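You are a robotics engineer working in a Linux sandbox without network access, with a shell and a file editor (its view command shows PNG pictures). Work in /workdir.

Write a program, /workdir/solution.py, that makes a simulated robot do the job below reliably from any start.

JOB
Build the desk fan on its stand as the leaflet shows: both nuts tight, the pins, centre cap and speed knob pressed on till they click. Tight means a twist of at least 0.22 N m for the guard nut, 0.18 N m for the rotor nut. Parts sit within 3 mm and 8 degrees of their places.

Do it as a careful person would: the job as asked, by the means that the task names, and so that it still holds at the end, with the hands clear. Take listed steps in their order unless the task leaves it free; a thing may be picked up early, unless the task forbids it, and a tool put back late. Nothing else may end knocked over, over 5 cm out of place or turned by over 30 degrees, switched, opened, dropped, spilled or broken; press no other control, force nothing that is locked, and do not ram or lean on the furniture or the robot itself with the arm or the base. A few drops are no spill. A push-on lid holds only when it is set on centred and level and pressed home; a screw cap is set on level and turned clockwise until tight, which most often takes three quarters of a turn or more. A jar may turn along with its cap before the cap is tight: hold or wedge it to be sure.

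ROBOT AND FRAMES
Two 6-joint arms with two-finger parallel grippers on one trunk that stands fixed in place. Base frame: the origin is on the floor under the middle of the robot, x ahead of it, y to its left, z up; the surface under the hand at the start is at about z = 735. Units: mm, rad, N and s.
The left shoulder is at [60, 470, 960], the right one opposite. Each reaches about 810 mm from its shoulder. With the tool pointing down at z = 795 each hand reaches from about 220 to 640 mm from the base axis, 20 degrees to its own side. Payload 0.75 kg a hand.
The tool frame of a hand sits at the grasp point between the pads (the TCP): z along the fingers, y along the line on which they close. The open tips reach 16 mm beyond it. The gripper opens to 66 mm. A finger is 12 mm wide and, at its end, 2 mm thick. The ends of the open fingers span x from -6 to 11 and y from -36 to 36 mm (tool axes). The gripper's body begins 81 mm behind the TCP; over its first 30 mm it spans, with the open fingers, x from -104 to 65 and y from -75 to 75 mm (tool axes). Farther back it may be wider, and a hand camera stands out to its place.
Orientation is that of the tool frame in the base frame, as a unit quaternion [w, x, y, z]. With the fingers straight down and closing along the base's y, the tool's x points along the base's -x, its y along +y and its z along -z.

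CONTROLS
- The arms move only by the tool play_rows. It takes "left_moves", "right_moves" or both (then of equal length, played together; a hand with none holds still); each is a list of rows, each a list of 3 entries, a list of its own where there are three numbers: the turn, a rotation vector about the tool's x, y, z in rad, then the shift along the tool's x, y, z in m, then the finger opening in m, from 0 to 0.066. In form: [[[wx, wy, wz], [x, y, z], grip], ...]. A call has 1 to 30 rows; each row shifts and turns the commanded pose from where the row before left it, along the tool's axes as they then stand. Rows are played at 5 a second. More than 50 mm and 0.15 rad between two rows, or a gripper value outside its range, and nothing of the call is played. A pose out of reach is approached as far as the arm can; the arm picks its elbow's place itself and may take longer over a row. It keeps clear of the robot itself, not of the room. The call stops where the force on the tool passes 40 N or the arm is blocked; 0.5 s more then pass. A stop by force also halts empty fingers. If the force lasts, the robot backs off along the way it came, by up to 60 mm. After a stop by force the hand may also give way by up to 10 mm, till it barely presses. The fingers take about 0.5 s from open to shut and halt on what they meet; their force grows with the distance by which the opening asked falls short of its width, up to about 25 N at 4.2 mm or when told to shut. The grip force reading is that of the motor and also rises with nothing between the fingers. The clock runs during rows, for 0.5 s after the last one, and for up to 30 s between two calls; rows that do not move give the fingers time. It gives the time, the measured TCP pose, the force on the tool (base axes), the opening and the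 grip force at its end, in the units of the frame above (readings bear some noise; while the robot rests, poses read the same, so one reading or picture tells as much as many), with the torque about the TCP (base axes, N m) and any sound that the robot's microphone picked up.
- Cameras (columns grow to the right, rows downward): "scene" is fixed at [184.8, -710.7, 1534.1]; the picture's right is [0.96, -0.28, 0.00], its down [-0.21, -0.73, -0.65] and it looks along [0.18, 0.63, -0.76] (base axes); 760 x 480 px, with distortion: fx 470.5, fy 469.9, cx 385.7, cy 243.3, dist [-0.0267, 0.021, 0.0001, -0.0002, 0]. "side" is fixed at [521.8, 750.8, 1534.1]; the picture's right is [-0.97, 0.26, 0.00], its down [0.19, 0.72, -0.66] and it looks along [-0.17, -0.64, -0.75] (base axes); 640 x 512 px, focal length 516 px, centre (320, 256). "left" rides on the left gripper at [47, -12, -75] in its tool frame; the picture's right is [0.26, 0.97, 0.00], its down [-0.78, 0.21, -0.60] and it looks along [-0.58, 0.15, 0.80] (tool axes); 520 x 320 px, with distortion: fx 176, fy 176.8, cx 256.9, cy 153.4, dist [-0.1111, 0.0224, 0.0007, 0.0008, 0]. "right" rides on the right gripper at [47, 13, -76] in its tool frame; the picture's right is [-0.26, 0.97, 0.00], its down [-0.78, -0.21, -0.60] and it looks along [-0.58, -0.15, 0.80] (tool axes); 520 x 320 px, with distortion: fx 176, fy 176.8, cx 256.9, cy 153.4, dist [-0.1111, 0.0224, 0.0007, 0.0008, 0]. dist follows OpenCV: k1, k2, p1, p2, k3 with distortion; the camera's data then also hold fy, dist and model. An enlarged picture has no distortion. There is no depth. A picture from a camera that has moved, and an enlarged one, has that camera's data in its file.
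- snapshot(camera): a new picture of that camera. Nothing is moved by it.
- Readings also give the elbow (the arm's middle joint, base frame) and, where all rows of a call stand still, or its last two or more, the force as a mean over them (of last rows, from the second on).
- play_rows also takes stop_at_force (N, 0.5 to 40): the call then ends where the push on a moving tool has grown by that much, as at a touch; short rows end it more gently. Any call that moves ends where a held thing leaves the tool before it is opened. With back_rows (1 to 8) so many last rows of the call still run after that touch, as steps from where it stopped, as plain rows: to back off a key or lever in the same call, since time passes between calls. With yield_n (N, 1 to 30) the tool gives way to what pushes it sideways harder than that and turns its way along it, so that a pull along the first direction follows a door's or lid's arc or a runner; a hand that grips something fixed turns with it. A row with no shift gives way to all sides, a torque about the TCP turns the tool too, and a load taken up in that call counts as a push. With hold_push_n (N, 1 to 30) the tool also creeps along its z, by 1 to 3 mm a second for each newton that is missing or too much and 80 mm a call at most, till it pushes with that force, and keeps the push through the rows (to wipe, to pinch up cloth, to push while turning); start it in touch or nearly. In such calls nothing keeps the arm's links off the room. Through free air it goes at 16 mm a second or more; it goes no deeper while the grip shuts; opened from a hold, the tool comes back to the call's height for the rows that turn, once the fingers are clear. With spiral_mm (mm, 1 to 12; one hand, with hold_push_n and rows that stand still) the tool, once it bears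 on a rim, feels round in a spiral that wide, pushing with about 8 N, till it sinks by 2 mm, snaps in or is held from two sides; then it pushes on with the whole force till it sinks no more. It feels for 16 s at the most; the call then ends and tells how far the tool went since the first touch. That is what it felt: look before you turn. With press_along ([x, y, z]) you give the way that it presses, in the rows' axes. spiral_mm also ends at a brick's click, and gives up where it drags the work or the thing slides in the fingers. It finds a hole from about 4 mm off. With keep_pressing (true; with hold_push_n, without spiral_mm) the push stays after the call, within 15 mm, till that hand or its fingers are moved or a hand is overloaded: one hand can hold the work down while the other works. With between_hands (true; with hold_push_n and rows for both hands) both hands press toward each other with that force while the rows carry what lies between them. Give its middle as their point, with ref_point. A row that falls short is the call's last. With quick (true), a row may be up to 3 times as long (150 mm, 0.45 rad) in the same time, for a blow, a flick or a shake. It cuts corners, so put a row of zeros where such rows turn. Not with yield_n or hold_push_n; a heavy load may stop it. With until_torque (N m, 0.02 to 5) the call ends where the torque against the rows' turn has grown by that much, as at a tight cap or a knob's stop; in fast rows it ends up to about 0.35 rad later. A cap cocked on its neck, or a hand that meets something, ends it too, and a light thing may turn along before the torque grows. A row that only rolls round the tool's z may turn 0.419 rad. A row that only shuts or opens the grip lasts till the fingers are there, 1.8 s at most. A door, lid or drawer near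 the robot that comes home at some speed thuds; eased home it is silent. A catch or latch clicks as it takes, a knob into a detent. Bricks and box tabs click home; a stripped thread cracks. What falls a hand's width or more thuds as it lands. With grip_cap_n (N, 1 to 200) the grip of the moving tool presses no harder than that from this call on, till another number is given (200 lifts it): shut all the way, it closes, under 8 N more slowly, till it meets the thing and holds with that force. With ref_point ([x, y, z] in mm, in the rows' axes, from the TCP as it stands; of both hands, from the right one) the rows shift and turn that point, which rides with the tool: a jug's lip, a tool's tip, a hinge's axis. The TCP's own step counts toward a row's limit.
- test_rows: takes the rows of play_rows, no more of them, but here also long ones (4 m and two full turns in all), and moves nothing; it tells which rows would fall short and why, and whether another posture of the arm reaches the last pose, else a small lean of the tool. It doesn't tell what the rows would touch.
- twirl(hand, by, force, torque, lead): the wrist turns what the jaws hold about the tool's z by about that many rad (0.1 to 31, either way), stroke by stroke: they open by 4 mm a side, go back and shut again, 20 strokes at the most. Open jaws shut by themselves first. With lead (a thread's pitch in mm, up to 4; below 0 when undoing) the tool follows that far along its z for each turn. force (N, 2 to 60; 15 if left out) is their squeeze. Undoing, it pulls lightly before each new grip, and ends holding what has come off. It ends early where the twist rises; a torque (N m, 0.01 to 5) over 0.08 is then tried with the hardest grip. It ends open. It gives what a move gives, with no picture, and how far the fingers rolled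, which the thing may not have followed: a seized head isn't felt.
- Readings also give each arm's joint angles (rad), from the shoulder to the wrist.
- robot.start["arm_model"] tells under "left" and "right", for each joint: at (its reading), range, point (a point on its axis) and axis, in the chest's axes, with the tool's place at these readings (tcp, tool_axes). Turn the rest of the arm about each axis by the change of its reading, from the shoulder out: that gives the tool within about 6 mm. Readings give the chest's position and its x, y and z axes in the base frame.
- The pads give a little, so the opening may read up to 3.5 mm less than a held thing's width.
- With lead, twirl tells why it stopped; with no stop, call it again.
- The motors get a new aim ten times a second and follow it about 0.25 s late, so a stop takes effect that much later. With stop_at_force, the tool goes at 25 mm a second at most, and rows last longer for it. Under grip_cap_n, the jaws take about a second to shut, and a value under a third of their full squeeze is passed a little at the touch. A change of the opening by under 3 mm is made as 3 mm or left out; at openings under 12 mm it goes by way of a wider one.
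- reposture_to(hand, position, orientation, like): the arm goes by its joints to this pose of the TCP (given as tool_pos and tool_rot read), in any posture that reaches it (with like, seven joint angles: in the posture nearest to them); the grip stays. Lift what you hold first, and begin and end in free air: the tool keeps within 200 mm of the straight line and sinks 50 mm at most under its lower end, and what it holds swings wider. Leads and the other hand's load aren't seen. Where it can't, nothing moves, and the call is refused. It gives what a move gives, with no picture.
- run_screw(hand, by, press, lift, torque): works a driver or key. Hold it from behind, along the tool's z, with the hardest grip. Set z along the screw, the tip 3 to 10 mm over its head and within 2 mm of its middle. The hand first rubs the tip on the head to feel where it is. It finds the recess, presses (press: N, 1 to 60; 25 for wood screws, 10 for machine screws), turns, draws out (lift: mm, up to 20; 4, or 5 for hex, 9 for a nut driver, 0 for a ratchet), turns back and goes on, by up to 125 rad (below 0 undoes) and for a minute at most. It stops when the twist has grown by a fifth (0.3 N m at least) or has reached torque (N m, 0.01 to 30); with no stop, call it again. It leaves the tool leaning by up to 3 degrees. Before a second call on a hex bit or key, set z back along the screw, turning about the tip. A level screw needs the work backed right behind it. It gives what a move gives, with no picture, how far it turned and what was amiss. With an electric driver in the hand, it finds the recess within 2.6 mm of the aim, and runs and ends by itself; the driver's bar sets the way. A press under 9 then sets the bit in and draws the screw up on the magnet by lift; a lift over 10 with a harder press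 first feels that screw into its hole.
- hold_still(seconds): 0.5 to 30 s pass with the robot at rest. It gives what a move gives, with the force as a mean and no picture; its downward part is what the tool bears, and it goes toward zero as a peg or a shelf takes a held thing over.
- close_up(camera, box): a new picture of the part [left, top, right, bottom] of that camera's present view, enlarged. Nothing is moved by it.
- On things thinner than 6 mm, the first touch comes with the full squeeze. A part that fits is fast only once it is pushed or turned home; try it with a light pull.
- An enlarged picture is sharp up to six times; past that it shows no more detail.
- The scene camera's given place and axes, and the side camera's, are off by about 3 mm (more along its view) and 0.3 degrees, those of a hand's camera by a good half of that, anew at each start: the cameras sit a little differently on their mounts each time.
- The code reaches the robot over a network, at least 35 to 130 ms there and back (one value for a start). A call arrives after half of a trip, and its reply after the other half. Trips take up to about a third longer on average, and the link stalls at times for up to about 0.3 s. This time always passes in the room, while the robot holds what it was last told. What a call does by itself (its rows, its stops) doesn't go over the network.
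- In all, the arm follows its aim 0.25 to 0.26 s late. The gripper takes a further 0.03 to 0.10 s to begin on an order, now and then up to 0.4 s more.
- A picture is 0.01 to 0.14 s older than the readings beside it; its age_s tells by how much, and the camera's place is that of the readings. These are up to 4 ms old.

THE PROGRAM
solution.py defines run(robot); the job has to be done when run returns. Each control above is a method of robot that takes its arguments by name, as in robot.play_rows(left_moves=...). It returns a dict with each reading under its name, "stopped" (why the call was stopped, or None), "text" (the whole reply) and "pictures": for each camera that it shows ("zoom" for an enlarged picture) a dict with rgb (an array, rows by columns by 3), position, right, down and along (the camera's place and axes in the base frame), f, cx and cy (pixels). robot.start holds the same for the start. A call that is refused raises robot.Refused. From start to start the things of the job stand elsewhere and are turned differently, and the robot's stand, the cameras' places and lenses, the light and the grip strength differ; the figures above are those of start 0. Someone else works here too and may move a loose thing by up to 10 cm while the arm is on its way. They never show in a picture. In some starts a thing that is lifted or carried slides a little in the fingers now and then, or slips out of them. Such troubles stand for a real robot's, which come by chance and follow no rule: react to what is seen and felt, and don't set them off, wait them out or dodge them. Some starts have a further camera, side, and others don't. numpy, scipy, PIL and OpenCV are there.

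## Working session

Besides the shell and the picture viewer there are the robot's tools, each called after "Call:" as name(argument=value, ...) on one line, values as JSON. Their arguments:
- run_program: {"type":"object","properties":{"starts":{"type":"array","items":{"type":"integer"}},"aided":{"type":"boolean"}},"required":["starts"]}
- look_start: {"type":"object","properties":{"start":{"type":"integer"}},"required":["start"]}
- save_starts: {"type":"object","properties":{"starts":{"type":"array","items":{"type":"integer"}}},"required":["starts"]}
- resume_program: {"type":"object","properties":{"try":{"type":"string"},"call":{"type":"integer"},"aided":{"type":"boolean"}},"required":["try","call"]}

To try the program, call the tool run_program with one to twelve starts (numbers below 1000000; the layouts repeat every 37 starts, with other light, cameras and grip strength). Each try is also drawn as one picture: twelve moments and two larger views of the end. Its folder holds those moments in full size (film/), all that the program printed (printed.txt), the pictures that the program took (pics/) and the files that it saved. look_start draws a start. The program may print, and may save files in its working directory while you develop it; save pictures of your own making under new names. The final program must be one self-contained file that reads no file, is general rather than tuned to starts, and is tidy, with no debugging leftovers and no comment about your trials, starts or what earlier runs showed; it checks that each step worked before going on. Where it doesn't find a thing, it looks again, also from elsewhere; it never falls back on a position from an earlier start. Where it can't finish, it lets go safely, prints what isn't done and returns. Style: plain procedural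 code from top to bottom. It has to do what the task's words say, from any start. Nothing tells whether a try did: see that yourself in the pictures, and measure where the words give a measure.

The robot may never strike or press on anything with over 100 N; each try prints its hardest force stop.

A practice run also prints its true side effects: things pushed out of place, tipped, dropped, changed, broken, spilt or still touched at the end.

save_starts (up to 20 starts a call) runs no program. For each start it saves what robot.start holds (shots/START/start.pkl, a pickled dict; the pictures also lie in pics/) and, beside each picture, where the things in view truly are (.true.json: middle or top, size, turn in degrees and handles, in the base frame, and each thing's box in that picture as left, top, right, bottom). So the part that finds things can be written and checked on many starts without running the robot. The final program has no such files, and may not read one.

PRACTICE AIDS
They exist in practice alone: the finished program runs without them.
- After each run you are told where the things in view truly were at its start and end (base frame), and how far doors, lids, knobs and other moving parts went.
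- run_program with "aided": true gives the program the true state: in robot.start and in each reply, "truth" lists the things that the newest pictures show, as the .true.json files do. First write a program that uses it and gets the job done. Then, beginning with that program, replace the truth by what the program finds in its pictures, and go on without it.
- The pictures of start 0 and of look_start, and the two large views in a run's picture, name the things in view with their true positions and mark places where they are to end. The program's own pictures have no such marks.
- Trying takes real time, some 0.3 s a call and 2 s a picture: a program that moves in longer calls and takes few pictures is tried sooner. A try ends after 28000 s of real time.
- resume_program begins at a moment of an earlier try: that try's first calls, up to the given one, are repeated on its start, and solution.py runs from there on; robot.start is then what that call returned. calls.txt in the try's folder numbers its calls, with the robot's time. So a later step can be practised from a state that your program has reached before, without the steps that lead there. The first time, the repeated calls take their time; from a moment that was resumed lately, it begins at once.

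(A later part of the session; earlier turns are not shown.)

```bash
cd /workdir; cat dev/src/80_mounting.py dev/src/85_nuts.py dev/src/90_job.py
```

```text
# ---------------------------------------------------------------- mounting a part

# kind: the part that takes it, and its heights on the stand where it meets something narrow
FITS = {"knob": ("stand", 28.2), "rear guard": ("stand", 97.7), "guard nut": ("stand", 109.5),
        "spacer": ("stand", 167, 136.4), "hub": ("stand", 167, 136.4), "blade": ("hub", 138.9),
        "cover": ("stand", 167, 155), "rotor nut": ("stand", 167), "front guard": ("rear guard", 139),
        "pin": ("front guard", 158.8), "cap": ("front guard", 201.3)}
FIRMLY = (7, 11, 15, 19, 23, 27, 30, 33)  # N
IN_THE_GRIP = {"knob": FIRMLY[:5], "cap": FIRMLY[:5], "pin": FIRMLY[:1]}  # what they bear without slipping


def fan_for(kind):
    """The stand's frame as the part that takes this kind shows it."""
    base = FITS[kind][0]
    return where(base) @ upright(z=-SEATS.get(base, 0))


def height_of(name):
    return (inv(fan_for(NODES[name]["kind"])) @ where(name))[2, 3]


def open_seats(name):
    kind = NODES[name]["kind"]
    seats = seats_for(kind)
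    for other in mounted():
        if other != name and NODES[other]["kind"] == kind:
            seats = seats[norm((fan_for(kind) @ seats - where(other))[:, :3, 3], axis=1) > 12]
    return seats


def tool_for(name, seat, height):
    """The tool's pose that holds the part over its seat, at this height on the stand."""
    return fan_for(NODES[name]["kind"]) @ raised(seat, height - seat[2, 3]) @ inv(NODES[name]["pose"])


def look_at_fan(cameras, *names):
    """Looks how the stand has shifted, and at these parts."""
    loosen("stand", on_top(1, 0.5))
    guard = [name for name in mounted() if name in ("rear guard", "front guard")][-1:]
    for last in (False, True):
        found = [look(camera, "stand", on_top(4, 4), on_top(10, 15), least=0.66) for camera in cameras]
        if any(found) or last or not any(search_near(c, "stand", 45, 0.68) for c in cameras if c not in HANDS):
            break
    for camera, name in itertools.product(cameras, dict.fromkeys(guard + list(names))):
        if name != "stand":
            look(camera, name, *[] if any(found) else [on_top(2, 1.5)])


def nearest_seat(name):
    seats = open_seats(name)
    misses = fan_for(NODES[name]["kind"]) @ seats - where(name)
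    return seats[norm(misses[:, :3] * [30, 30, 30, 1], axis=(1, 2)).argmin()]


def off_seat(name):
    """How far the part is from the nearest seat: mm sideways, mm too high, and degrees."""
    miss = inv(fan_for(NODES[name]["kind"]) @ nearest_seat(name)) @ where(name)
    angle = lean_of(miss) if NODES[name]["kind"] in ROUND else norm(rotvec(miss))
    return norm(miss[:2, 3]), miss[2, 3], angle / DEG


def suppose_in_place(name, parent):
    """For a part that has left the fingers at its place: it most likely stands in there."""
    kind = NODES[name]["kind"]
    base = FITS[kind][0]
    put_node(name, base, inv(where(base)) @ fan_for(kind) @ raised(nearest_seat(name), 3), spread((1, 1, 3), 3))
    hang(name, parent)


def bring(name):
    """Fetches the part and holds it over its place. Gives the hand and the seat."""
    kind = NODES[name]["kind"]
    (base, gate, *_), seats = FITS[kind], open_seats(name)
    proud = 4 * (kind == "pin")  # the fingers leave a pin before it is pressed home
    way = fetch(name, raised(fan_for(kind) @ seats, proud), gate - SEATS[kind] - proud + 22, kind in TIGHT)
    hand, seat = way["hand"], seats[way["index"]]
    for rise in (max(25, 160 - gate) if kind != "knob" else 25, 0):
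        above = column(hand, tool_for(name, seat, gate + 18), rise)
        if not above:
            raise Trouble(f"out of the {hand} arm's reach")
        travel(hand, true_tool(hand, above[-1]))
        check_load(hand, name)
        look_at_fan([*fixed_cameras(), hand], base, name)
    return hand, seat


def line_up(hand, name, seat, gate):
    """Holds the part just over its way in."""
    if height_of(name) < gate + 3:
        slide_to(hand, raised(where(hand), gate + 9 - height_of(name)), 4)
    slide_to(hand, tool_for(name, seat, gate + 6), 5, rest=1)
    check_load(hand, name)
    look_at_fan([hand], FITS[NODES[name]["kind"]][0])
    settle(hand, tool_for(name, seat, gate + 2.5), (0.6, 1.2, 0.8), NODES[name]["pose"][:3, 3])
    say("lined up", off_seat(name)[0] < 0.7, rel(name))  # dev


def press_down(hand, name, forces, height):
    press(hand, NODES[name]["pose"][:3, 3], forces, height_of(name) - height)


def feel_round(hand):
    """Feels in a spiral for the way in."""
    arm, down = ARMS[hand], (-where(hand)[2, :3]).tolist()
    if not send(hand, [arm["aim"]] * 5, hold_push_n=8, spiral_mm=3, press_along=down)["stopped"]:
        send(hand, [arm["aim"]] * 8, hold_push_n=1, press_along=down)
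        arm["aim"] = arm["q"] + SAG


def enter(hand, name, seat, gate):
    """Gets the part past a narrow place."""
    inside = max(gate - 2.5, seat[2, 3] + 1.5)
    for _ in range(4):
        line_up(hand, name, seat, gate)
        push_to(hand, tool_for(name, seat, max(gate - 5.5, seat[2, 3] - 2)), 2)
        say("pushed", rel(name))  # dev
        press_down(hand, name, (4,), inside)
        if height_of(name) > inside and not JOB.clicks and name != "rear guard":  # held by its rim, it would tip
            feel_round(hand)
            say("spiral", rel(name))  # dev
            press_down(hand, name, (4,), inside)
        if JOB.clicks:
            return
        check_load(hand, name)
        look_at_fan([hand], FITS[NODES[name]["kind"]][0])
        aside, _, angle = off_seat(name)
        say("load", rel(name), np.array(off_seat(name)))  # dev
        if height_of(name) < inside + 0.5 and aside < 3 and angle < 9:
            return
    raise Trouble(f"the {name} does not go in")


def release(hand, name):
    bear(hand, 0)
    let_go(hand, name, FITS[NODES[name]["kind"]][0])
    if off_seat(name)[1] < -2:
        suppose_in_place(name, NODES[name]["parent"])


def check_seat(hand, name):
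    """Looks whether the part sits as it should, unless a click or its twist has shown that. One that has yet to click
    only has to stand in its place."""
    kind = NODES[name]["kind"]
    base = FITS[kind][0]
    loosen(name, spread((0.5, 0.5, 2), 1))
    look_at_fan([*fixed_cameras(), hand], base)
    found = [look(camera, name, spread(3, 6)) for camera in (hand, *fixed_cameras())]
    say("DONE", rel(name), np.array(off_seat(name)), [bool(f) for f in found])  # dev
    allowed = (3, 9, 12) if kind in CLICKING else (2.4, 1.8, 6.5)
    if not (JOB.clicks or kind in TIGHT or any(found) and (np.abs(off_seat(name)) < allowed).all()):
        hang(name, None)
        raise Trouble(f"the {name} does not sit right")
    if JOB.clicks or kind not in CLICKING:
        seat = inv(where(base)) @ fan_for(kind) @ nearest_seat(name)
        pin_down(name, base, seat, spread((0.4, 0.4, 1), (0.7, 0.7, 1e3 if kind in ROUND else 1.5)))


def top_of(name):
    return frame(apply(where(name), (0, 0, shape_of(name)["edges"][:, 2].max())))


def press_home(name):
    """Presses on the middle of the part with the shut fingertips."""
    touches = np.array([pointing((0, 0, 0), turn * PI / 12, tilt * DEG) @ frame(-NAIL)
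                        for turn in range(24) for tilt in TILTS])
    cost = holding_costs(top_of(name)[None], touches, np.zeros(len(touches)), standing(name), 20)
    cost += np.array([[[0.7 * is_parked(hand)]] for hand in HANDS])
    if cost.min() == np.inf:
        raise Trouble(f"no way to press on the {name}")
    h, _, g = np.unravel_index(cost.argmin(), cost.shape)
    hand, touch = HANDS[h], touches[g]
    say("PLAN press", hand, "cost %.2f" % cost.min(), np.arccos(-touch[2, 2]) / DEG)  # dev
    park(other_hand(hand))
    travel(hand, raised(top_of(name) @ touch, 20), 0)
    look_at_fan([hand], name)
    slide_to(hand, raised(top_of(name) @ touch, 3.5), 5)
    settle(hand, raised(top_of(name) @ touch, 3.5), (0.9, 1.5, 3), NAIL)
    push_to(hand, raised(top_of(name) @ touch, -2))
    say("down", apply(where(hand), NAIL) - top_of(name)[:3, 3])  # dev
    JOB.tried.append((hand, where(hand)))
    press(hand, NAIL, FIRMLY, off_seat(name)[1] + 6, top_of(name)[:3, 3])
    bear(hand, 0)
    draw_up(hand, 30)
    loosen(name, spread((0, 0, 4), 2))
    return hand


def put_on(name):
    kind = NODES[name]["kind"]
    hand, seat = bring(name)
    for gate in FITS[kind][1:]:
        if gate == FITS[kind][1] or height_of(name) > gate - 2.5:
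            enter(hand, name, seat, gate)
    if not JOB.clicks and (kind in CLICKING or height_of(name) > SEATS[kind] + 1.2):
        push_to(hand, tool_for(name, seat, SEATS[kind] - 1))
        say("down", rel(name))  # dev
        press_down(hand, name, IN_THE_GRIP.get(kind, (3, 7)), SEATS[kind] + (-2.5 if kind in CLICKING else 0.7))
    if kind == "front guard":  # its lugs have to lie right over those of the rear guard
        settle(hand, tool_for(name, seat, SEATS[kind] + 1), (0.6, 1, 0.4), NODES[name]["pose"][:3, 3])
    if kind == "pin" and not JOB.clicks and height_of(name) > SEATS[kind] + 5.5:  # it may stand on the lower lug
        feel_round(hand)
        say("spiral", rel(name))  # dev
    release(hand, name)
    check_seat(hand, name)
    for _ in range(2):
        if kind in CLICKING and not JOB.clicks:
            check_seat(press_home(name), name)
    if kind in CLICKING and not JOB.clicks:
        hang(name, None)
        raise Trouble(f"the {name} did not click")


# ---------------------------------------------------------------- the nuts

STROKE = 2.85  # the wrist rolls from so far on one side to so far on the other
STEADYING = {"guard nut": 11, "rotor nut": 7}  # N; the harder the press on a nut, the sooner the fingers slip round it


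def rolled(hand):
    return -SIDE[hand] * ARMS[hand]["q"][5]


def roll(hand, by, step, **options):
    """Rolls the wrist, clockwise seen from the hand. Gives whether it was stopped."""
    arm, n = ARMS[hand], int(np.ceil(abs(by) / step + 1e-6))
    for k in range(0, n, 30):
        rows = [[[0, 0, by / n], [0, 0, 0], arm["opening"] / 1000]] * min(30, n - k)
        reply = JOB.robot.play_rows(**{hand + "_moves": rows}, **options)
        take_readings(reply)
        arm["aim"] = arm["q"] if reply["stopped"] else arm["aim"] - np.eye(6)[5] * SIDE[hand] * by / n * len(rows)
        if reply["stopped"]:
            return True
    return False


def regrip(hand, name):
    """Lets go, rolls back above the nut, looks how high it stands and takes it anew."""
    width, height, clearance = GRIPS[name]
    on_shaft = upright(z=max(height_of(name), SEATS[name]))
    bear(hand, 0)
    let_go(hand, name, "stand", 12 * (ARMS[hand]["width"] > 5))  # fingers that have lost it stay shut beside it
    put_node(name, "stand", on_shaft, spread((0.3, 0.3, 2), 0.5))
    ARMS[hand]["opening"] = width + 2 * clearance
    roll(hand, -STROKE - rolled(hand), 0.41)
    rebase(hand)
    look_at_fan([hand, *fixed_cameras()], name)
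    say("NUT", rel(name), rel("stand", None))  # dev
    T = where("stand") @ tips_at((0, 0, height_of(name) + height), 0, 0) @ frame((2.5, 0, 0))
    T = T @ upright(yaw=yaw_of(inv(T) @ where(hand)))
    slide_to(hand, raised(T, shape_of(name)["edges"][:, 2].max() - height + 4), 8)
    slide_to(hand, T, 5)
    for _ in range(2):
        if settle(hand, T, (1.2, 1.5, 1.2)):
            break
    set_fingers(hand, 0, 3)
    say("regrip", gap(where(hand), T)[:3], ARMS[hand]["width"])  # dev
    hang(name, hand)
    if ARMS[hand]["width"] < width - 8:
        raise Trouble(f"the fingers did not close on the {name}")


def tighten(hand, name, force, margin):
    """Turns the nut on in small steps, and presses on it so that the stand does not turn along. The twist counts only
    while the fingertips are clear of what is under the nut."""
    bear(hand, force, (0, 0, TIP[2]))
    twists = [0]
    for _ in range(22):
        roll(hand, 0.03, 0.015)
        twists.append(-ARMS[hand]["twist"])
        say("twist", round(twists[-1], 2), round(apply(inv(where("stand")) @ where(hand), TIP)[2] - SEATS[name], 1))  # dev
        if apply(inv(where("stand")) @ where(hand), TIP)[2] < SEATS[name] + 2.5:
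            break
        if min(twists[-2:]) > TIGHT[name] + margin:
            return True
    return False


def screw_on(name):
    if name in mounted():
        way = plan(name, where(name)[None], 20, True, relay=np.inf)
        hand = way["hand"]
        if way["cost"] == np.inf:
            raise Trouble(f"no way to take hold of the {name}")
        grasp(name, way)
    else:
        hand, seat = bring(name)
        enter(hand, name, seat, FITS[name][1])
    force, margin = STEADYING[name], 0.12
    for _ in range(24):
        high, stand = height_of(name) - SEATS[name], where("stand")
        if high > 2.2:
            push_to(hand, raised(where(hand), -2.5))
            roll(hand, STROKE - rolled(hand), 0.35, until_torque=0.2)
        elif roll(hand, max(STROKE - 0.7 - rolled(hand), 0), 0.1, until_torque=0.1) and high < 1.5:
            if tighten(hand, name, force, margin):
                release(hand, name)
                return check_seat(hand, name)
            margin = max(margin - 0.02, 0.06)
        say("stroke", round(high, 1), round(rolled(hand), 2), ARMS[hand]["width"])  # dev
        regrip(hand, name)
        if wrap(yaw_of(where("stand")) - yaw_of(stand)) < -6 * DEG:
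            force = min(force + 3, 20)
    raise Trouble(f"the {name} does not get tight")


# ---------------------------------------------------------------- when a step fails

def is_fast(name):
    """Whether the part cannot be lifted off where it is."""
    if name in TIGHT:
        aside, high, _ = off_seat(name)
        return aside < 6 and -6 < high < 7.5
    return name == "stand" or JOB.clicks > 0


def is_at_its_place(name):
    return FITS[NODES[name]["kind"]][0] in ["stand", *mounted()] and off_seat(name)[0] < 15


def set_down(hand, name):
    """Puts what the hand holds on the nearest free spot of the table, or just over it if the fingers stand out."""
    spots, detour = free_spots(name)
    grip, things = inv(NODES[name]["pose"]), standing(name) + JOB.planned
    reach = arm_cost(hand, spots @ grip, 35)
    nearest = np.argsort(reach + detour)[:200]
    for lift in (0, 3, 6, 10, 16):
        for spot in raised(spots[nearest[reach[nearest] < np.inf]], lift):
            if arm_cost(hand, spot @ grip, 35) < np.inf and crowding(
                    hand, spot @ grip, min(ARMS[hand]["width"] + 12, 66), obstacles(hand, things), 35) < 6:
                return put_down(hand, name, spot)
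    raise Trouble(f"no room to put the {name} down")


def free_hands():
    """Sets down what the hands still hold and draws them back."""
    for hand in HANDS:
        name = held_by(hand)
        bear(hand, 0)
        if name and not is_fast(name) and ARMS[hand]["width"] > 1:
            draw_up(hand, 40)
            if ARMS[hand]["width"] > 1:
                set_down(hand, name)
        name = held_by(hand)
        set_fingers(hand, min(ARMS[hand]["width"] + 12, 66), 3)
        if name and is_fast(name):
            hang(name, None if name == "stand" else FITS[NODES[name]["kind"]][0])
        elif name and is_at_its_place(name):
            suppose_in_place(name, None)
        elif name:
            del NODES[name]
        if not is_parked(hand):
            draw_up(hand, 60)
    for hand in HANDS:
        park(hand)


def take_stock():
    """Looks whether the stand and the parts on the table are where they were, and searches for those that are not."""
    look_at_fan(fixed_cameras())
    gone = [name for name in loose_parts() if where(name)[2, 3] < JOB.table + 15
            and not any(look(camera, name, least=0.65) for camera in fixed_cameras())]
    gone += [name for name in STEPS if name not in NODES]
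    say("GONE", gone)  # dev
    if gone:
        find(gone)


def attempt(step, name):
    """Does the step; after any trouble it clears the hands, looks around and begins the step anew."""
    last, JOB.clicks = None, 0
    for _ in range(6):
        try:
            if last:
                free_hands()
            if last and JOB.ground is not None:
                take_stock()
            return step(name)
        except Exception as trouble:
            say("TROUBLE", trouble if isinstance(trouble, Trouble) else traceback.format_exc())  # dev
            last = trouble
            JOB.tried += [(hand, where(hand)) for hand in HANDS]
    raise Trouble(last)


# ---------------------------------------------------------------- the job

STEPS = [name for kind in ("stand", *SEATS) for name in names_of(kind)]  # the leaflet's order


def carry_out(name):
    if JOB.ground is None:
        survey()
        checkpoint("survey")  # dev
    if name == "stand" or name in STEPS[:3] and norm(gap(where("stand"), JOB.planned[0][1]) * NEAR) > 35:
        place_stand()
    if name == "stand":
        return
    if name not in NODES and find([name]):
        raise Trouble(f"could not find the {name}")
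    if JOB.clicks:
        return suppose_in_place(name, FITS[NODES[name]["kind"]][0])
    if name == "rear guard":
        plan_fan(where("stand"))
        make_room([other for other in loose_parts() if other != name], JOB.planned, 25)
    (screw_on if name in TIGHT else put_on)(name)


def run(robot):
    begin(robot)
    for done, name in enumerate(STEPS):
        try:
            say("=====", name)  # dev
            attempt(carry_out, name)
            checkpoint(name)  # dev
        except Trouble as trouble:
            print(f"Stopped because {trouble}. Not done: {', '.join(STEPS[done:])}.")
            break
    else:
        print("The fan is built.")
    try:
        free_hands()
    except Exception as trouble:
        print(f"The hands could not be drawn back: {trouble}.")
```

```bash
cd /workdir; cat dev/src/45_belief.py; cat dev/exp/base.py dev/exp/none.py dev/exp/r2.py; cat dev/T dev/S
```

```text
# ---------------------------------------------------------------- where everything is: one Kalman filter
# Each node has a pose in its parent's frame (None is the room). A hand hangs on its arm's six unknown joint
# offsets, a hand camera and a held part on the hand, and a mounted part on the stand.

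SLACK = spread(0.8, 0.2)  # what the joint offsets leave unexplained
SLACK_FADES = 0.7  # rad of joint travel


def add_node(name, parent, pose, cov, **more):
    NODES[name] = {"parent": parent, "pose": pose, "slot": slice(len(JOB.cov), len(JOB.cov) + 6), **more}
    JOB.cov = block_diag(JOB.cov, cov)


def put_node(name, parent, pose, cov):
    """Forgets what was known of the node and begins anew."""
    node = NODES[name]
    node.update(parent=parent, pose=pose)
    JOB.cov[node["slot"]], JOB.cov[:, node["slot"]] = 0, 0
    JOB.cov[node["slot"], node["slot"]] = cov


def located(name):
    """A node's pose in the room, and how the filter's state nudges it."""
    if name is None:
        return np.eye(4), np.zeros((6, len(JOB.cov)))
    node = NODES[name]
    outer, A = located(node["parent"])
    if "hand" in node:
        q = ARMS[node["hand"]]["q"] + node["pose"]
        A[:, node["slot"]] = jacobian(node["hand"], q)
        return tool_at(node["hand"], q), A
    X = outer @ node["pose"]
    A = lever(X[:3, 3] - outer[:3, 3]) @ A
    A[:, node["slot"]] += block_diag(outer[:3, :3], outer[:3, :3])
    return X, A


def where(name):
    return located(name)[0]


def relative(name, other):
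    """A node's pose in the room, and how the state nudges it against the other node."""
    (X, A), (Y, B) = located(name), located(other)
    return X, A - lever(X[:3, 3] - Y[:3, 3]) @ B


def learn(A, info, pull):
    """Takes in a measurement of the nudge A @ state, given as its information and information times value."""
    gain = JOB.cov @ A.T @ np.linalg.inv(np.eye(6) + info @ A @ JOB.cov @ A.T)
    step = gain @ pull
    JOB.cov = JOB.cov - gain @ info @ A @ JOB.cov
    JOB.cov = (JOB.cov + JOB.cov.T) / 2
    for node in NODES.values():
        part = step[node["slot"]]
        node["pose"] = node["pose"] + part if "hand" in node else nudged(node["pose"], part)


def pin_down(name, other, pose, cov):
    """Takes in that a node stands at pose in the other's frame, within cov in that frame's axes."""
    (X, A), Y = relative(name, other), where(other)
    info = np.linalg.inv(turned(cov, Y[:3, :3]))
    learn(A, info, info @ gap(X, Y @ pose))


def hang(name, parent):
    """From now on the node rides with this parent."""
    (X, A), Y, slot = relative(name, parent), where(parent), NODES[name]["slot"]
    F = np.eye(len(JOB.cov))
    F[slot] = block_diag(Y[:3, :3].T, Y[:3, :3].T) @ A
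    JOB.cov = F @ JOB.cov @ F.T
    NODES[name].update(parent=parent, pose=inv(Y) @ X)


def loosen(name, cov):
    """The node may have moved by cov, in its parent's axes."""
    JOB.cov[NODES[name]["slot"], NODES[name]["slot"]] += cov


def take_readings(reply):
    JOB.clicks += any(line.startswith("heard") and "snap" in line for line in reply["text"].split("\n"))
    for hand, arm in ARMS.items():
        q, rough = joints_for(hand, read_pose(reply, hand)), read_joints(reply, hand)
        q = q if abs(q - rough).max() < 0.05 else rough
        keep, node = np.exp(-norm((q - arm["q"]) * [1, 1, 1, 1, 1, 0.5]) / SLACK_FADES), NODES[hand]
        node["pose"] = nudged(np.eye(4), keep * gap(np.eye(4), node["pose"]))
        JOB.cov[node["slot"]] *= keep
        JOB.cov[:, node["slot"]] *= keep
        loosen(hand, (1 - keep ** 2) * SLACK)
        twist = read_pose(reply, hand)[:3, 2] @ reply[hand + "_torque"]
        arm.update(q=q, width=reply[hand + "_grip_width"], twist=twist)
        arm["force"] = np.array(reply[hand + "_force"])  # dev


def begin(robot):
    JOB.robot = robot
    for hand in HANDS:
        T = read_pose(robot.start, hand)
        q = joints_for(hand, T)
        ARMS[hand] = {"q": q, "aim": q + SAG, "side": np.zeros(6), "opening": 66.0}
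        at_tips = jacobian(hand, joints_for(hand, pointing((400, 150 * SIDE[hand], JOB.table + 100))))[:3] / 6
        offsets = np.linalg.inv(np.diag((np.array([2, 2, 2.5, 3, 3, 3]) * DEG) ** -2) + at_tips.T @ at_tips)
        add_node(hand + " arm", None, np.zeros(6), offsets, hand=hand)
        add_node(hand, hand + " arm", np.eye(4), SLACK)
    for name, picture in robot.start["pictures"].items():
        CAMERAS[name] = view_of(picture)
        if name in HANDS:
            mount = inv(read_pose(robot.start, name)) @ CAMERAS[name]["pose"]
            add_node(name + " camera", name, mount, spread(1.8, 0.2))
        else:
            add_node(name + " camera", None, CAMERAS[name]["pose"], spread(4, 0.3))
    take_readings(robot.start)


import gzip, pickle, traceback, os, time
np.set_printoptions(precision=2,suppress=True,linewidth=200)
DEV=SimpleNamespace(n=0,log=open('log.txt','w'),data=[],t=0.0,calls=0,hand=None,real=time.time())
def say(*a):
    print('%6.1f c%d'%(DEV.t,DEV.calls),*a,file=DEV.log,flush=True)
def drawn(view, items, screen=None, text=None):
    im=view['rgb'][:,:,::-1].astype(np.float32);im=np.ascontiguousarray(np.clip(im*np.clip(110/im.mean(),1,2.5),0,255).astype(np.uint8))
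    for k,(shape,X) in enumerate(items):
        m=sample(shape,X,view,screen,5.0,900)
        if not len(m['w']): continue
        uv,n,J=imaged(m,X,view);off,cl=nearest_edges(view,uv,n,2.5)
        for p,ok in zip(uv,(cl>0.5)&(abs(off)<1.3)):
            cv2.circle(im,tuple(int(v) for v in np.round(p*16)),12,(0,255,0) if ok else (0,0,255),-1,cv2.LINE_AA,4)
    if text: cv2.putText(im,text,(3,14),0,0.5,(0,255,255),1)
    return im
def seen(name,view,shape,found,screen,good,X):
    DEV.n+=1;g=gap(X,found['pose'])
    txt='%03d %s %s m%.2f n%d s%.0f %s'%(DEV.n,view['camera'],name,found['match'],found['count'],found['surprise'],'' if good else 'BAD')
    say('  see',txt,g[:3].round(1),(g[3:]/DEG).round(1))
    cv2.imwrite('v%03d.jpg'%DEV.n,drawn(view,[(shape,found['pose'])],screen,txt),[1,85])
    if view['camera'] in HANDS: DEV.data.append(dict(n=DEV.n,name=name,cam=view['camera'],q=ARMS[view['camera']]['q'].copy(),rel=inv(view['pose'])@found['pose'],R=view['pose'][:3,:3],info=found['info'],good=good,parent=NODES[name]['parent'],match=found['match']))
def photo(camera,p,size=30,text=''):
    v=zoom(camera,np.array([p],float),size)
    if v is not None:
        DEV.n+=1;cv2.imwrite('v%03d.jpg'%DEV.n,drawn(v,[],None,'%03d %s'%(DEV.n,text)),[1,85]);say('  photo',DEV.n,camera,text)
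class Spy:
    def __init__(s,r): s.r=r;s.start=r.start;s.Refused=r.Refused
    def __getattr__(s,k):
        def f(**kw):
            r=getattr(s.r,k)(**kw);DEV.calls+=1
            if 'time' in r:
                DEV.t=r['time']
                extra=[l for l in r['text'].split('\n') if not l.startswith(('stop','time:','left_','right_','chest','left joints allow','right joints allow'))]
                if extra or r.get('stopped'): say('  <',k,r.get('stopped'),extra)
            return r
        return f
KIND={'fan stand':'stand','brass spacer':'spacer','rotor hub':'hub','fan blade':'blade','hub cover':'cover','guard pin':'pin'}
def true_pose(t):
    k=KIND.get(t['name'],t['name']);X=upright(*t['centre'][:2],735,t['yaw']*DEG)
    if k=='stand': X=X@upright(0,35)
    if k=='blade': X=X@upright(-29,0)
    if k=='pin': X=X@frame((0,0,6.45),rot((0,PI/2,0)))
    return k,X
def from_truth(truth):
    n={}
    for t in truth:
        k,X=true_pose(t);n[k]=n.get(k,0)+1
        add_node(k+(' %d'%n[k] if k in('blade','pin') else ''),None,X,spread((2,2,0.1),(0.05,0.05,0.01 if k in ROUND and k!='pin' else 3)),kind=k)
job_run=run
def main(robot): job_run(robot)
def run(robot):
    try: main(Spy(robot))
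    except Exception: print(traceback.format_exc().strip().split("\n")[-1][:150]);say(traceback.format_exc())
    say('end; real',round(time.time()-DEV.real))
    pickle.dump((DEV.data,NODES,JOB.cov,ARMS,CAMERAS and {k:{a:b for a,b in v.items() if a in('pose','f','dist','centre','size')} for k,v in CAMERAS.items()}),open('state.pkl','wb'))
def checkpoint(tag):
    cams={k:{a:b for a,b in v.items() if a in('pose','f','dist','centre','size')} for k,v in CAMERAS.items()}
    job={k:v for k,v in vars(JOB).items() if k!='robot'}
    with gzip.open('ck_%s.pkl.gz'%tag.replace(' ','_'),'wb') as f: pickle.dump((NODES,ARMS,cams,job,DEV.calls,DEV.t),f)
    say('CHECKPOINT',tag,'real',round(time.time()-DEV.real))
def restore(robot,path):
    n,a,c,job,DEV.calls,DEV.t=pickle.load(gzip.open(path));NODES.update(n);ARMS.update(a);CAMERAS.update(c);vars(JOB).update(job);JOB.robot=robot
def azimuth(hand,p): return np.arctan2(*(np.array(p)-SHOULDER[hand])[1::-1])
def state(h,tag=''):
    a=ARMS[h];say(tag,'tip',apply(where(h),TIP).round(1),'w',a['width'],'F',a['force'],'pre',gap(tool_at(h,a['q']),tool_at(h,a['aim']-SAG))[:3].round(1))
def rel(name,other='stand'):
    g=inv(where(other))@where(name);return '%s rel %s %s'%(name,g[:3,3],(rotvec(g)/DEG).round(1))
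def resume(robot,path,steps):
    restore(robot,path)
    for name in steps:
        say('=====',name);attempt(carry_out,name);checkpoint(name)
    free_hands()
_send=send
def send(hand,aims,opening=None,**o):
    r=_send(hand,aims,opening,**o);a=ARMS[hand]
    say('   sent',hand,len(aims),'q',a['q'].round(3).tolist(),'aim-q',((aims[-1]-a['q'])*1000).round().tolist(),'F',a['force'],'Tq',r[hand+'_torque'],'p',where(hand)[:3,3].round(1),'w',a['width'],'q7',r[hand+'_joint angles'],'elbow',r[hand+'_elbow'])
    if r['stopped'] or DEV.calls in(1293,1294,1295):
        for c in fixed_cameras(): photo(c,where(hand)[:3,3],150,'stop')
    return r
def main(robot): resume(robot,'/workdir/runs/033_start19/ck_front_guard.pkl.gz',['pin 1'])
#!/bin/bash
# T run: troubles per start
for d in /workdir/runs/$1_start*; do echo "## $(basename $d) $(tail -1 $d/log.txt | cut -c1-40) $(grep -v -e Warning -e '# dev' $d/printed.txt | head -1 | cut -c1-90)"
awk '/=====/{s=$4" "$5} /TROUBLE|SEARCH|SITE|ASIDE|thud|crack|passed its limit|blocked|MISSING ..[a-z]/{print "  ["s"]",$0}' $d/log.txt | sed 's/; the commanded pose.*//; s/  */ /g' | cut -c1-${W:-150} | head -${N:-14}; done
#!/bin/bash
# S start from n: compact log
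W=170 /workdir/dev/G $1 "${2:-SITE}" 3000 | sed 's/^ *[0-9.]* c[0-9]* //' | paste -sd' ' | sed 's/ \(=====\|PLAN\|ASIDE\|grip\|lined\|pushed\|bear\|spiral\|load\|DONE\|TROUBLE\|GONE\|  <\|NUT\|stroke\|  more\|twist\|down\)/\n\1/g' | cut -c1-190 | head -${3:-70}
```

```bash
cd /workdir; grep -l "thud\|left the tool\|slipped\|fell" runs/*/log.txt | head -30; grep -h -n "thud\|left the\|slipped\|fell " runs/03[13]_start*/log.txt | cut -c1-220 | head -20; RUN=033 dev/S 18 "===== pin 4" 30
```

```text
runs/024_start0/log.txt
runs/026_start1/log.txt
runs/028_start41/log.txt
runs/028_start43/log.txt
runs/033_start18/log.txt
runs/033_start7/log.txt
1179:1340.2 c1551   < play_rows stopped in row 30 (right hand): the held thing left the tool; the commanded pose is now the measured one []
1180:1340.2 c1551 TROUBLE the right arm was stopped: stopped in row 30 (right hand): the held thing left the tool; the commanded pose is now the measured one
991:1209.2 c1359   < play_rows stopped in row 12 (right hand): the held thing left the tool; the commanded pose is now the measured one ['heard: thud']
992:1209.2 c1359 TROUBLE the right arm was stopped: stopped in row 12 (right hand): the held thing left the tool; the commanded pose is now the measured one
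===== pin 4
PLAN pin 4 right cost 6.46 False [ 400. -116.  741.] tilt [36. 35.]
grip pin 4 11.2 [-0.68 -0.49  0.03]
  < play_rows stopped in row 30 (right hand): the held thing left the tool; the commanded pose is now the measured one []
TROUBLE the right arm was stopped: stopped in row 30 (right hand): the held thing left the tool; the commanded pose is now the measured one
GONE ['pin 4']
PLAN pin 4 right cost 4.90 False [ 324. -140.  741.] tilt [0. 0.] SEARCH pin 4 right 0.4288366700860658 66.0 [ 6.17 -9.72  0.06 -0.    0.    3.07]
TROUBLE the pin 4 is not where it was
GONE ['pin 4']
PLAN pin 4 right cost 4.83 False [ 325. -141.  741.] tilt [0. 0.] SEARCH pin 4 right 0.3825684664348862 77.0 [ 6.07 -9.78 -0.15  0.   -0.    2.95]
TROUBLE the pin 4 is not where it was
GONE ['pin 4']
PLAN pin 4 right cost 5.05 False [ 325. -140.  741.] tilt [18. 18.] SEARCH pin 4 right 0.36496570740548734 71.0 [ 4.2   1.05 -0.24  0.    0.   -0.53]
TROUBLE the pin 4 is not where it was
GONE ['pin 4']
PLAN pin 4 right cost 5.18 False [ 350. -116.  741.] tilt [18. 18.] SEARCH pin 4 right 0.5153813482255228 82.0 [  2.18 -12.22   1.24  -0.     0.     2.94]
grip pin 4 11.6 [-0.51  0.31  0.67]
PLAN pin 4 left cost 2.80 True [501. 153. 884.] tilt [36. 54.] SEARCH pin 4 left 0.5152616144922891 80.0 [-9.72  3.24 -0.41  0.   -0.    3.13]
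TROUBLE the pin 4 is not where it was
GONE ['pin 4']
PLAN pin 4 right cost 4.80 False [ 375. -116.  741.] tilt [0. 0.] SEARCH pin 4 right 0.4205115177205567 71.0 [ 2.01 -0.04  0.23  0.    0.   -0.49]
TROUBLE the pin 4 is not where it was end; real 2860
```

```bash
cd /workdir; cat dev/src/30_fitting.py | head -180; cat dev/off.py; sed -n 1,60p dev/src/40_kinematics.py
```

```text
# ---------------------------------------------------------------- fitting a shape's edges to pictures

def view_of(picture, pose=None):
    """A picture with its camera's pose (x right, y down, z along the view)."""
    if pose is None:
        axes = np.array([picture["right"], picture["down"], picture["along"]], float).T
        pose = frame(picture["position"], Rotation.from_matrix(axes).as_matrix())
    return {"rgb": picture["rgb"], "pose": pose, "f": picture["f"], "dist": picture.get("dist"),
            "centre": np.array([picture["cx"], picture["cy"]]) - 0.5, "size": np.array(picture["rgb"].shape[1::-1])}


def project(view, points):
    c = apply(inv(view["pose"]), points)
    xy = c[..., :2] / np.maximum(c[..., 2:], 5.0)
    if view["dist"] is not None:
        r2 = np.minimum((xy ** 2).sum(-1, keepdims=True), 4.0)
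        xy = xy * (1 + view["dist"][0] * r2 + view["dist"][1] * r2 ** 2)
    return xy * view["f"] + view["centre"]


def in_view(view, uv, border=3):
    return ((uv > border) & (uv < view["size"] - 1 - border)).all(-1)


def rays(view, uv):
    xy = (np.asarray(uv, float) - view["centre"]) / view["f"]
    return np.concatenate([xy, np.ones_like(xy[..., :1])], -1) @ view["pose"][:3, :3].T


def on_level(view, uv, z):
    eye, d = view["pose"][:3, 3], rays(view, uv)
    return eye + d * (z - eye[2]) / d[..., 2:]


def gradients(view):
    """Colour gradients relative to the brightness around them, and the strength that mere grain reaches."""
    if "gx" not in view:
        image = cv2.GaussianBlur(view["rgb"].astype(np.float32), (0, 0), 0.9)
        level = 32 * (cv2.blur(cv2.blur(image, (15, 15)), (15, 15)).mean(2, keepdims=True) + 40)
        view["gx"] = cv2.Scharr(image, -1, 1, 0) / level
        view["gy"] = cv2.Scharr(image, -1, 0, 1) / level
        strength = norm(view["gx"][::3, ::3], axis=2)
        view["grain"] = max(float(np.percentile(np.r_[strength[strength > 1e-6], 0], 40)), 0.003)
    return view["gx"], view["gy"], view["grain"]


def edge_distances(view):
    """For each of eight directions, every pixel's distance to the nearest edge of about that direction."""
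    if "distance" not in view:
        gx, gy, grain = gradients(view)
        xx, yy, xy = (gx * gx).sum(2), (gy * gy).sum(2), (gx * gy).sum(2)
        angle = 0.5 * np.arctan2(2 * xy, xx - yy)
        strength = np.minimum(np.sqrt(xx + yy) / grain, 300) * 100
        edges = cv2.Canny((strength * np.cos(angle)).astype(np.int16), (strength * np.sin(angle)).astype(np.int16),
                          330, 600, L2gradient=True) > 0
        view["distance"] = np.array([
            cv2.distanceTransform(np.uint8(~(edges & (abs(wrap(angle - k * PI / 8, PI)) < 0.36))), cv2.DIST_L2, 3)
            for k in range(8)])
    return view["distance"]


def sample(shape, X, view, screen=None, spacing=5.0, most=700):
    """Points on the shape's visible edges: place and direction in the shape's frame, and weight."""
    eye = apply(inv(X), view["pose"][:3, 3])
    edges = outline_from(shape, eye)
    a, b = project(view, apply(X, edges[:, :3])), project(view, apply(X, edges[:, 3:6]))
    near = ((np.maximum(a, b) > 0) & (np.minimum(a, b) < view["size"])).all(1) & (edges[:, 6] > 0)
    length = np.minimum(norm(a - b, axis=1), 800) * near * np.sqrt(edges[:, 6])
    total = np.cumsum(length)
    marks = np.arange(spacing / 2, total[-1], max(spacing, total[-1] / (3 * most)))
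    index = np.searchsorted(total, marks)
    share = (1 - (total[index] - marks) / length[index])[:, None]
    points = edges[index, :3] * (1 - share) + edges[index, 3:6] * share
    outer = apply(X, points)
    keep = np.flatnonzero(in_view(view, project(view, outer)) & (apply(inv(view["pose"]), outer)[:, 2] > 20))
    keep = keep[~hidden(shape, points[keep], eye)]
    if screen is not None:
        keep = keep[~hidden(screen, outer[keep], view["pose"][:3, 3], 0.3)]
    keep = keep[np.linspace(0, len(keep) - 1, min(most, len(keep))).astype(int)]
    index = index[keep]
    return {"P": points[keep], "D": unit(edges[index, 3:6] - edges[index, :3]), "w": np.sqrt(edges[index, 6]),
            "index": index, "share": share[keep]}


def imaged(marks, X, view):
    """Where the sampled points fall in the picture, their edges' normals, and how a nudge of X moves them."""
    points = apply(X, marks["P"])
    c = apply(inv(view["pose"]), points)
    depth = np.maximum(c[:, 2], 5.0)
    A = (np.eye(2, 3) - (c[:, :2] / depth[:, None])[:, :, None] * [0, 0, 1]) @ view["pose"][:3, :3].T
    A *= (view["f"] / depth)[:, None, None]
    tangent = unit(np.einsum("nij,nj->ni", A, marks["D"] @ X[:3, :3].T))
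    J = np.concatenate([A, np.cross((points - X[:3, 3])[:, None], A)], 2)
    return c[:, :2] / depth[:, None] * view["f"] + view["centre"], tangent[:, ::-1] * [1, -1], J


def nearest_edges(view, uv, normal, reach):
    """The offset of the likeliest edge along each normal, and how clear it is (0 to 1)."""
    gx, gy, grain = gradients(view)
    d = np.arange(-reach - 1, reach + 1.01, 0.5)
    slope = 0
    for aside in (-1.5, 0, 1.5):
        at = np.float32(uv[:, None] + d[:, None] * normal[:, None] + aside * (normal[:, ::-1] * [1, -1])[:, None])
        slope = slope + sum(cv2.remap(g, at, None, cv2.INTER_LINEAR) * normal[:, k, None, None]
                            for k, g in enumerate((gx, gy))) / 3
    g = cv2.GaussianBlur(norm(slope, axis=2), (3, 1), 0)
    before, here, after = g[:, :-2], g[:, 1:-1], g[:, 2:]
    clear = here ** 3 / (here ** 3 + (3.5 * grain) ** 3) * ((here >= before) & (here > after))
    k = (clear * here ** 0.3 * np.exp(-(d[1:-1] / reach) ** 2 * 1.5)).argmax(1)
    n = np.arange(len(uv))
    bend = np.minimum(before[n, k] - 2 * here[n, k] + after[n, k], -1e-9)
    return d[1:-1][k] + np.clip(0.25 * (before[n, k] - after[n, k]) / bend, -0.5, 0.5), clear[n, k]


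def search(shape, X, cov, views, screen=None, tries=1500):
    """The pose near X, within cov, whose edges lie closest to edges in the pictures."""
    random = np.random.default_rng(0)
    seen = [(view, sample(shape, X, view, screen, 4.0, 260 // len(views))) for view in views]
    seen = [(view, marks) for view, marks in seen if len(marks["w"]) > 3]
    if not seen:
        return X
    root = np.linalg.cholesky(cov + 1e-12 * np.eye(6))
    best, cloud = np.zeros(6), np.eye(6)
    for turn in range(6):
        z = best + random.standard_normal((tries * (3 if turn == 0 else 1), 6)) @ np.linalg.cholesky(cloud).T
        z[0] = best
        Y = nudged(X, root @ best)
        score, weight = 0, 0
        for view, marks in seen:
            uv, normal, J = imaged(marks, Y, view)
            shift = np.float32(J @ root).reshape(-1, 6) @ np.float32(z - best).T
            blur = np.clip(0.22 * np.sqrt((shift[:, :100] ** 2).mean()), 1.3, 9.0)
            u = np.clip(np.float32(uv[:, :1] + 0.5) + shift[0::2], 0, view["size"][0] - 1).astype(np.int32)
            v = np.clip(np.float32(uv[:, 1:] + 0.5) + shift[1::2], 0, view["size"][1] - 1).astype(np.int32)
            way = np.round(np.arctan2(normal[:, 1], normal[:, 0]) * 8 / PI).astype(int) % 8
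            distance = edge_distances(view)[way[:, None], v, u]
            score = score + marks["w"] @ (1 / (1 + (distance / blur) ** 2))
            weight += marks["w"].sum()
        order = np.argsort(0.002 * (z ** 2).sum(1) - score / weight)
        best = z[order[0]]
        away = z[order[:40]] - best
        cloud = 0.6 * away.T @ away / 40 + 0.04 * cloud
    return nudged(X, root @ best)


def refine(shape, X, prior, cov, views, screen=None, reaches=(5, 4, 3, 2.5, 2.5, 2.5)):
    """Least squares on the edge offsets. Gives the pose, what the pictures tell about it, and the share of the
    edges that was found."""
    stiffness = np.linalg.inv(cov + 1e-12 * np.eye(6))
    for turn, reach in enumerate(reaches):
        if turn in (0, 3):
            seen = [(view, sample(shape, X, view, screen)) for view in views]
        H, pull, found, count = np.zeros((6, 6)), np.zeros(6), 0.0, 0.0
        for view, marks in seen:
            if len(marks["w"]):
                uv, normal, J = imaged(marks, X, view)
                J = np.einsum("ni,nij->nj", normal, J)
                offset, clear = nearest_edges(view, uv, normal, reach)
                w = marks["w"] * clear / (1 + (offset / (0.3 * reach)) ** 2) ** 2
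                H += (J.T * w) @ J / EDGE_NOISE ** 2
                pull += (J.T * w) @ offset / EDGE_NOISE ** 2
                found += marks["w"] @ (clear * (abs(offset) < 1.3))
                count += marks["w"].sum()
        pull += H @ gap(prior, X)
        step = np.linalg.solve(H + stiffness, pull)
        X = nudged(prior, step)
    return {"pose": X, "info": H, "pull": pull, "match": found / max(count, 10.0), "count": count,
            "surprise": step @ stiffness @ step}


def fit(shape, X, cov, views, screen=None):
    """The better of the fits begun at X and at what a wide search finds."""
    fits = [refine(shape, Y, X, cov, views, screen) for Y in (X, search(shape, X, cov, views, screen))]
    return max(fits, key=lambda f: f["match"])


# offline: restore a checkpoint and stub the robot
from lib import *
import gzip
def restore(path):
    n,a,c,job,*_=pickle.load(gzip.open(path));NODES.clear();NODES.update(n);ARMS.update(a);CAMERAS.update(c);vars(JOB).update(job)
def plot(items=(),name='a'):
    im=np.dstack([JOB.ground*90+40]*3).astype(np.uint8)
    for n in parts():
        cv2.polylines(im,[footprint(shape_of(n),where(n))],True,(0,255,255),1);cv2.putText(im,n,tuple(footprint(shape_of(n),where(n))[0,0]),0,0.4,(255,255,255),1)
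    for s,X in list(JOB.walls)+list(items): cv2.polylines(im,[footprint(s,X)],True,(0,0,255),1)
    return im
def pic(path):
    j=json.load(open(path[:-3]+'json'));j['rgb']=cv2.imread(path)[:,:,::-1].copy();return j
def last_scan(run,cam='scene'):
    fs=sorted(glob.glob(run+'/pics/*_zoom.png'));X=where(cam+' camera');t=[]
    for f in fs[::-1]:
        j=json.load(open(f[:-3]+'json'))
        if norm(np.array(j['position'])-X[:3,3])<20: t.append(view_of(pic(f),X))
        elif t: break
    return top_view(cam,X[:3,3],t[:10])
import glob
# ---------------------------------------------------------------- the arms' geometry

HANDS = ("left", "right")
SIDE = {"left": 1, "right": -1}
SHOULDER = {hand: np.array([60.0, 470.0 * SIDE[hand], 960.0]) for hand in HANDS}
UPPER_ARM, ELBOW_SET, FOREARM, WRIST_TO_TCP = 305.94, np.arctan2(60, 300), 300.0, 200.0
TIP = np.array([3.0, 0.0, 15.0])  # where the fingers pinch, in the tool's frame
NAIL = np.array([7.0, 0.0, 16.0])  # the corner of the shut fingertips
LOWEST = np.array([-3.02, -1.78, 0.28, -3.02, 0.23, -3.02])
HIGHEST = np.array([3.02, 1.19, 3.02, 3.02, 2.12, 3.02])
SAG = np.array([0, -11, 3, 0, -2.5, 0]) / 1000  # a joint's aim less its reading, in the middle of its play
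STIFFNESS = np.array([70, 250, 300, 20, 100, 5])  # N m / rad


def play_at(q):
    """How far each joint's aim may stray before friction lets it move; the shoulder's grows with its load."""
    reach = UPPER_ARM * np.sin(q[1] + ELBOW_SET) + FOREARM * np.sin(q[1] + q[2])
    return np.array([2, 1.7 + 0.026 * abs(reach), 6.4, 3, 3.6, 1.8]) / 1000


def linkage(hand, q):
    """The tool's pose, and a point on each joint's axis with the axis' direction."""
    s = -SIDE[hand]
    base = about_z(s * q[0])
    fore = base @ about_y(q[1] + q[2])
    rolled = fore @ about_z(s * q[3])
    R = rolled @ about_y(q[4]) @ about_z(s * q[5])
    elbow = SHOULDER[hand] + UPPER_ARM * (base @ about_y(q[1] + ELBOW_SET))[:, 2]
    wrist = elbow + FOREARM * fore[:, 2]
    points = np.array([SHOULDER[hand], SHOULDER[hand], elbow, wrist, wrist, wrist])
    axes = np.array([s * base[:, 2], base[:, 1], base[:, 1], s * fore[:, 2], rolled[:, 1], s * R[:, 2]])
    return frame(wrist + WRIST_TO_TCP * R[:, 2], R), points, axes


def tool_at(hand, q):
    return linkage(hand, q)[0]


def jacobian(hand, q, point=None):
    """How each joint nudges a pose at point (the TCP if left out) that rides with the tool."""
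    T, points, axes = linkage(hand, q)
    return np.r_[np.cross(axes, (T[:3, 3] if point is None else point) - points).T, axes.T]


def joints_for(hand, T):
    """The joint angles that put the tool at T, or at each of many poses; NaN where the arm is too short."""
    s = -SIDE[hand]
    x, y, z = np.moveaxis(T[..., :3, 3] - WRIST_TO_TCP * T[..., :3, 2] - SHOULDER[hand], -1, 0)
    cos = (x * x + y * y + z * z - UPPER_ARM ** 2 - FOREARM ** 2) / (2 * UPPER_ARM * FOREARM)
    bend, turn = np.arccos(np.where(abs(cos) <= 1, cos, np.nan)), np.arctan2(y, x)
    lean = np.arctan2(np.hypot(x, y), z) - np.arctan2(FOREARM * np.sin(bend), UPPER_ARM + FOREARM * cos)
    pitch = lean + bend
    along = np.stack([np.sin(pitch) * np.cos(turn), np.sin(pitch) * np.sin(turn), np.cos(pitch)], -1)
    across = np.stack([-np.sin(turn), np.cos(turn), 0 * turn], -1)
    M = np.stack([np.cross(across, along), across, along], -2) @ T[..., :3, :3]
    return np.stack([s * turn, lean - ELBOW_SET, bend + ELBOW_SET, s * np.arctan2(M[..., 1, 2], M[..., 0, 2]),
                     np.arccos(np.clip(M[..., 2, 2], -1, 1)), s * np.arctan2(M[..., 2, 1], -M[..., 2, 0])], -1)


def pointing(p, yaw=0.0, tilt=0.0):
```

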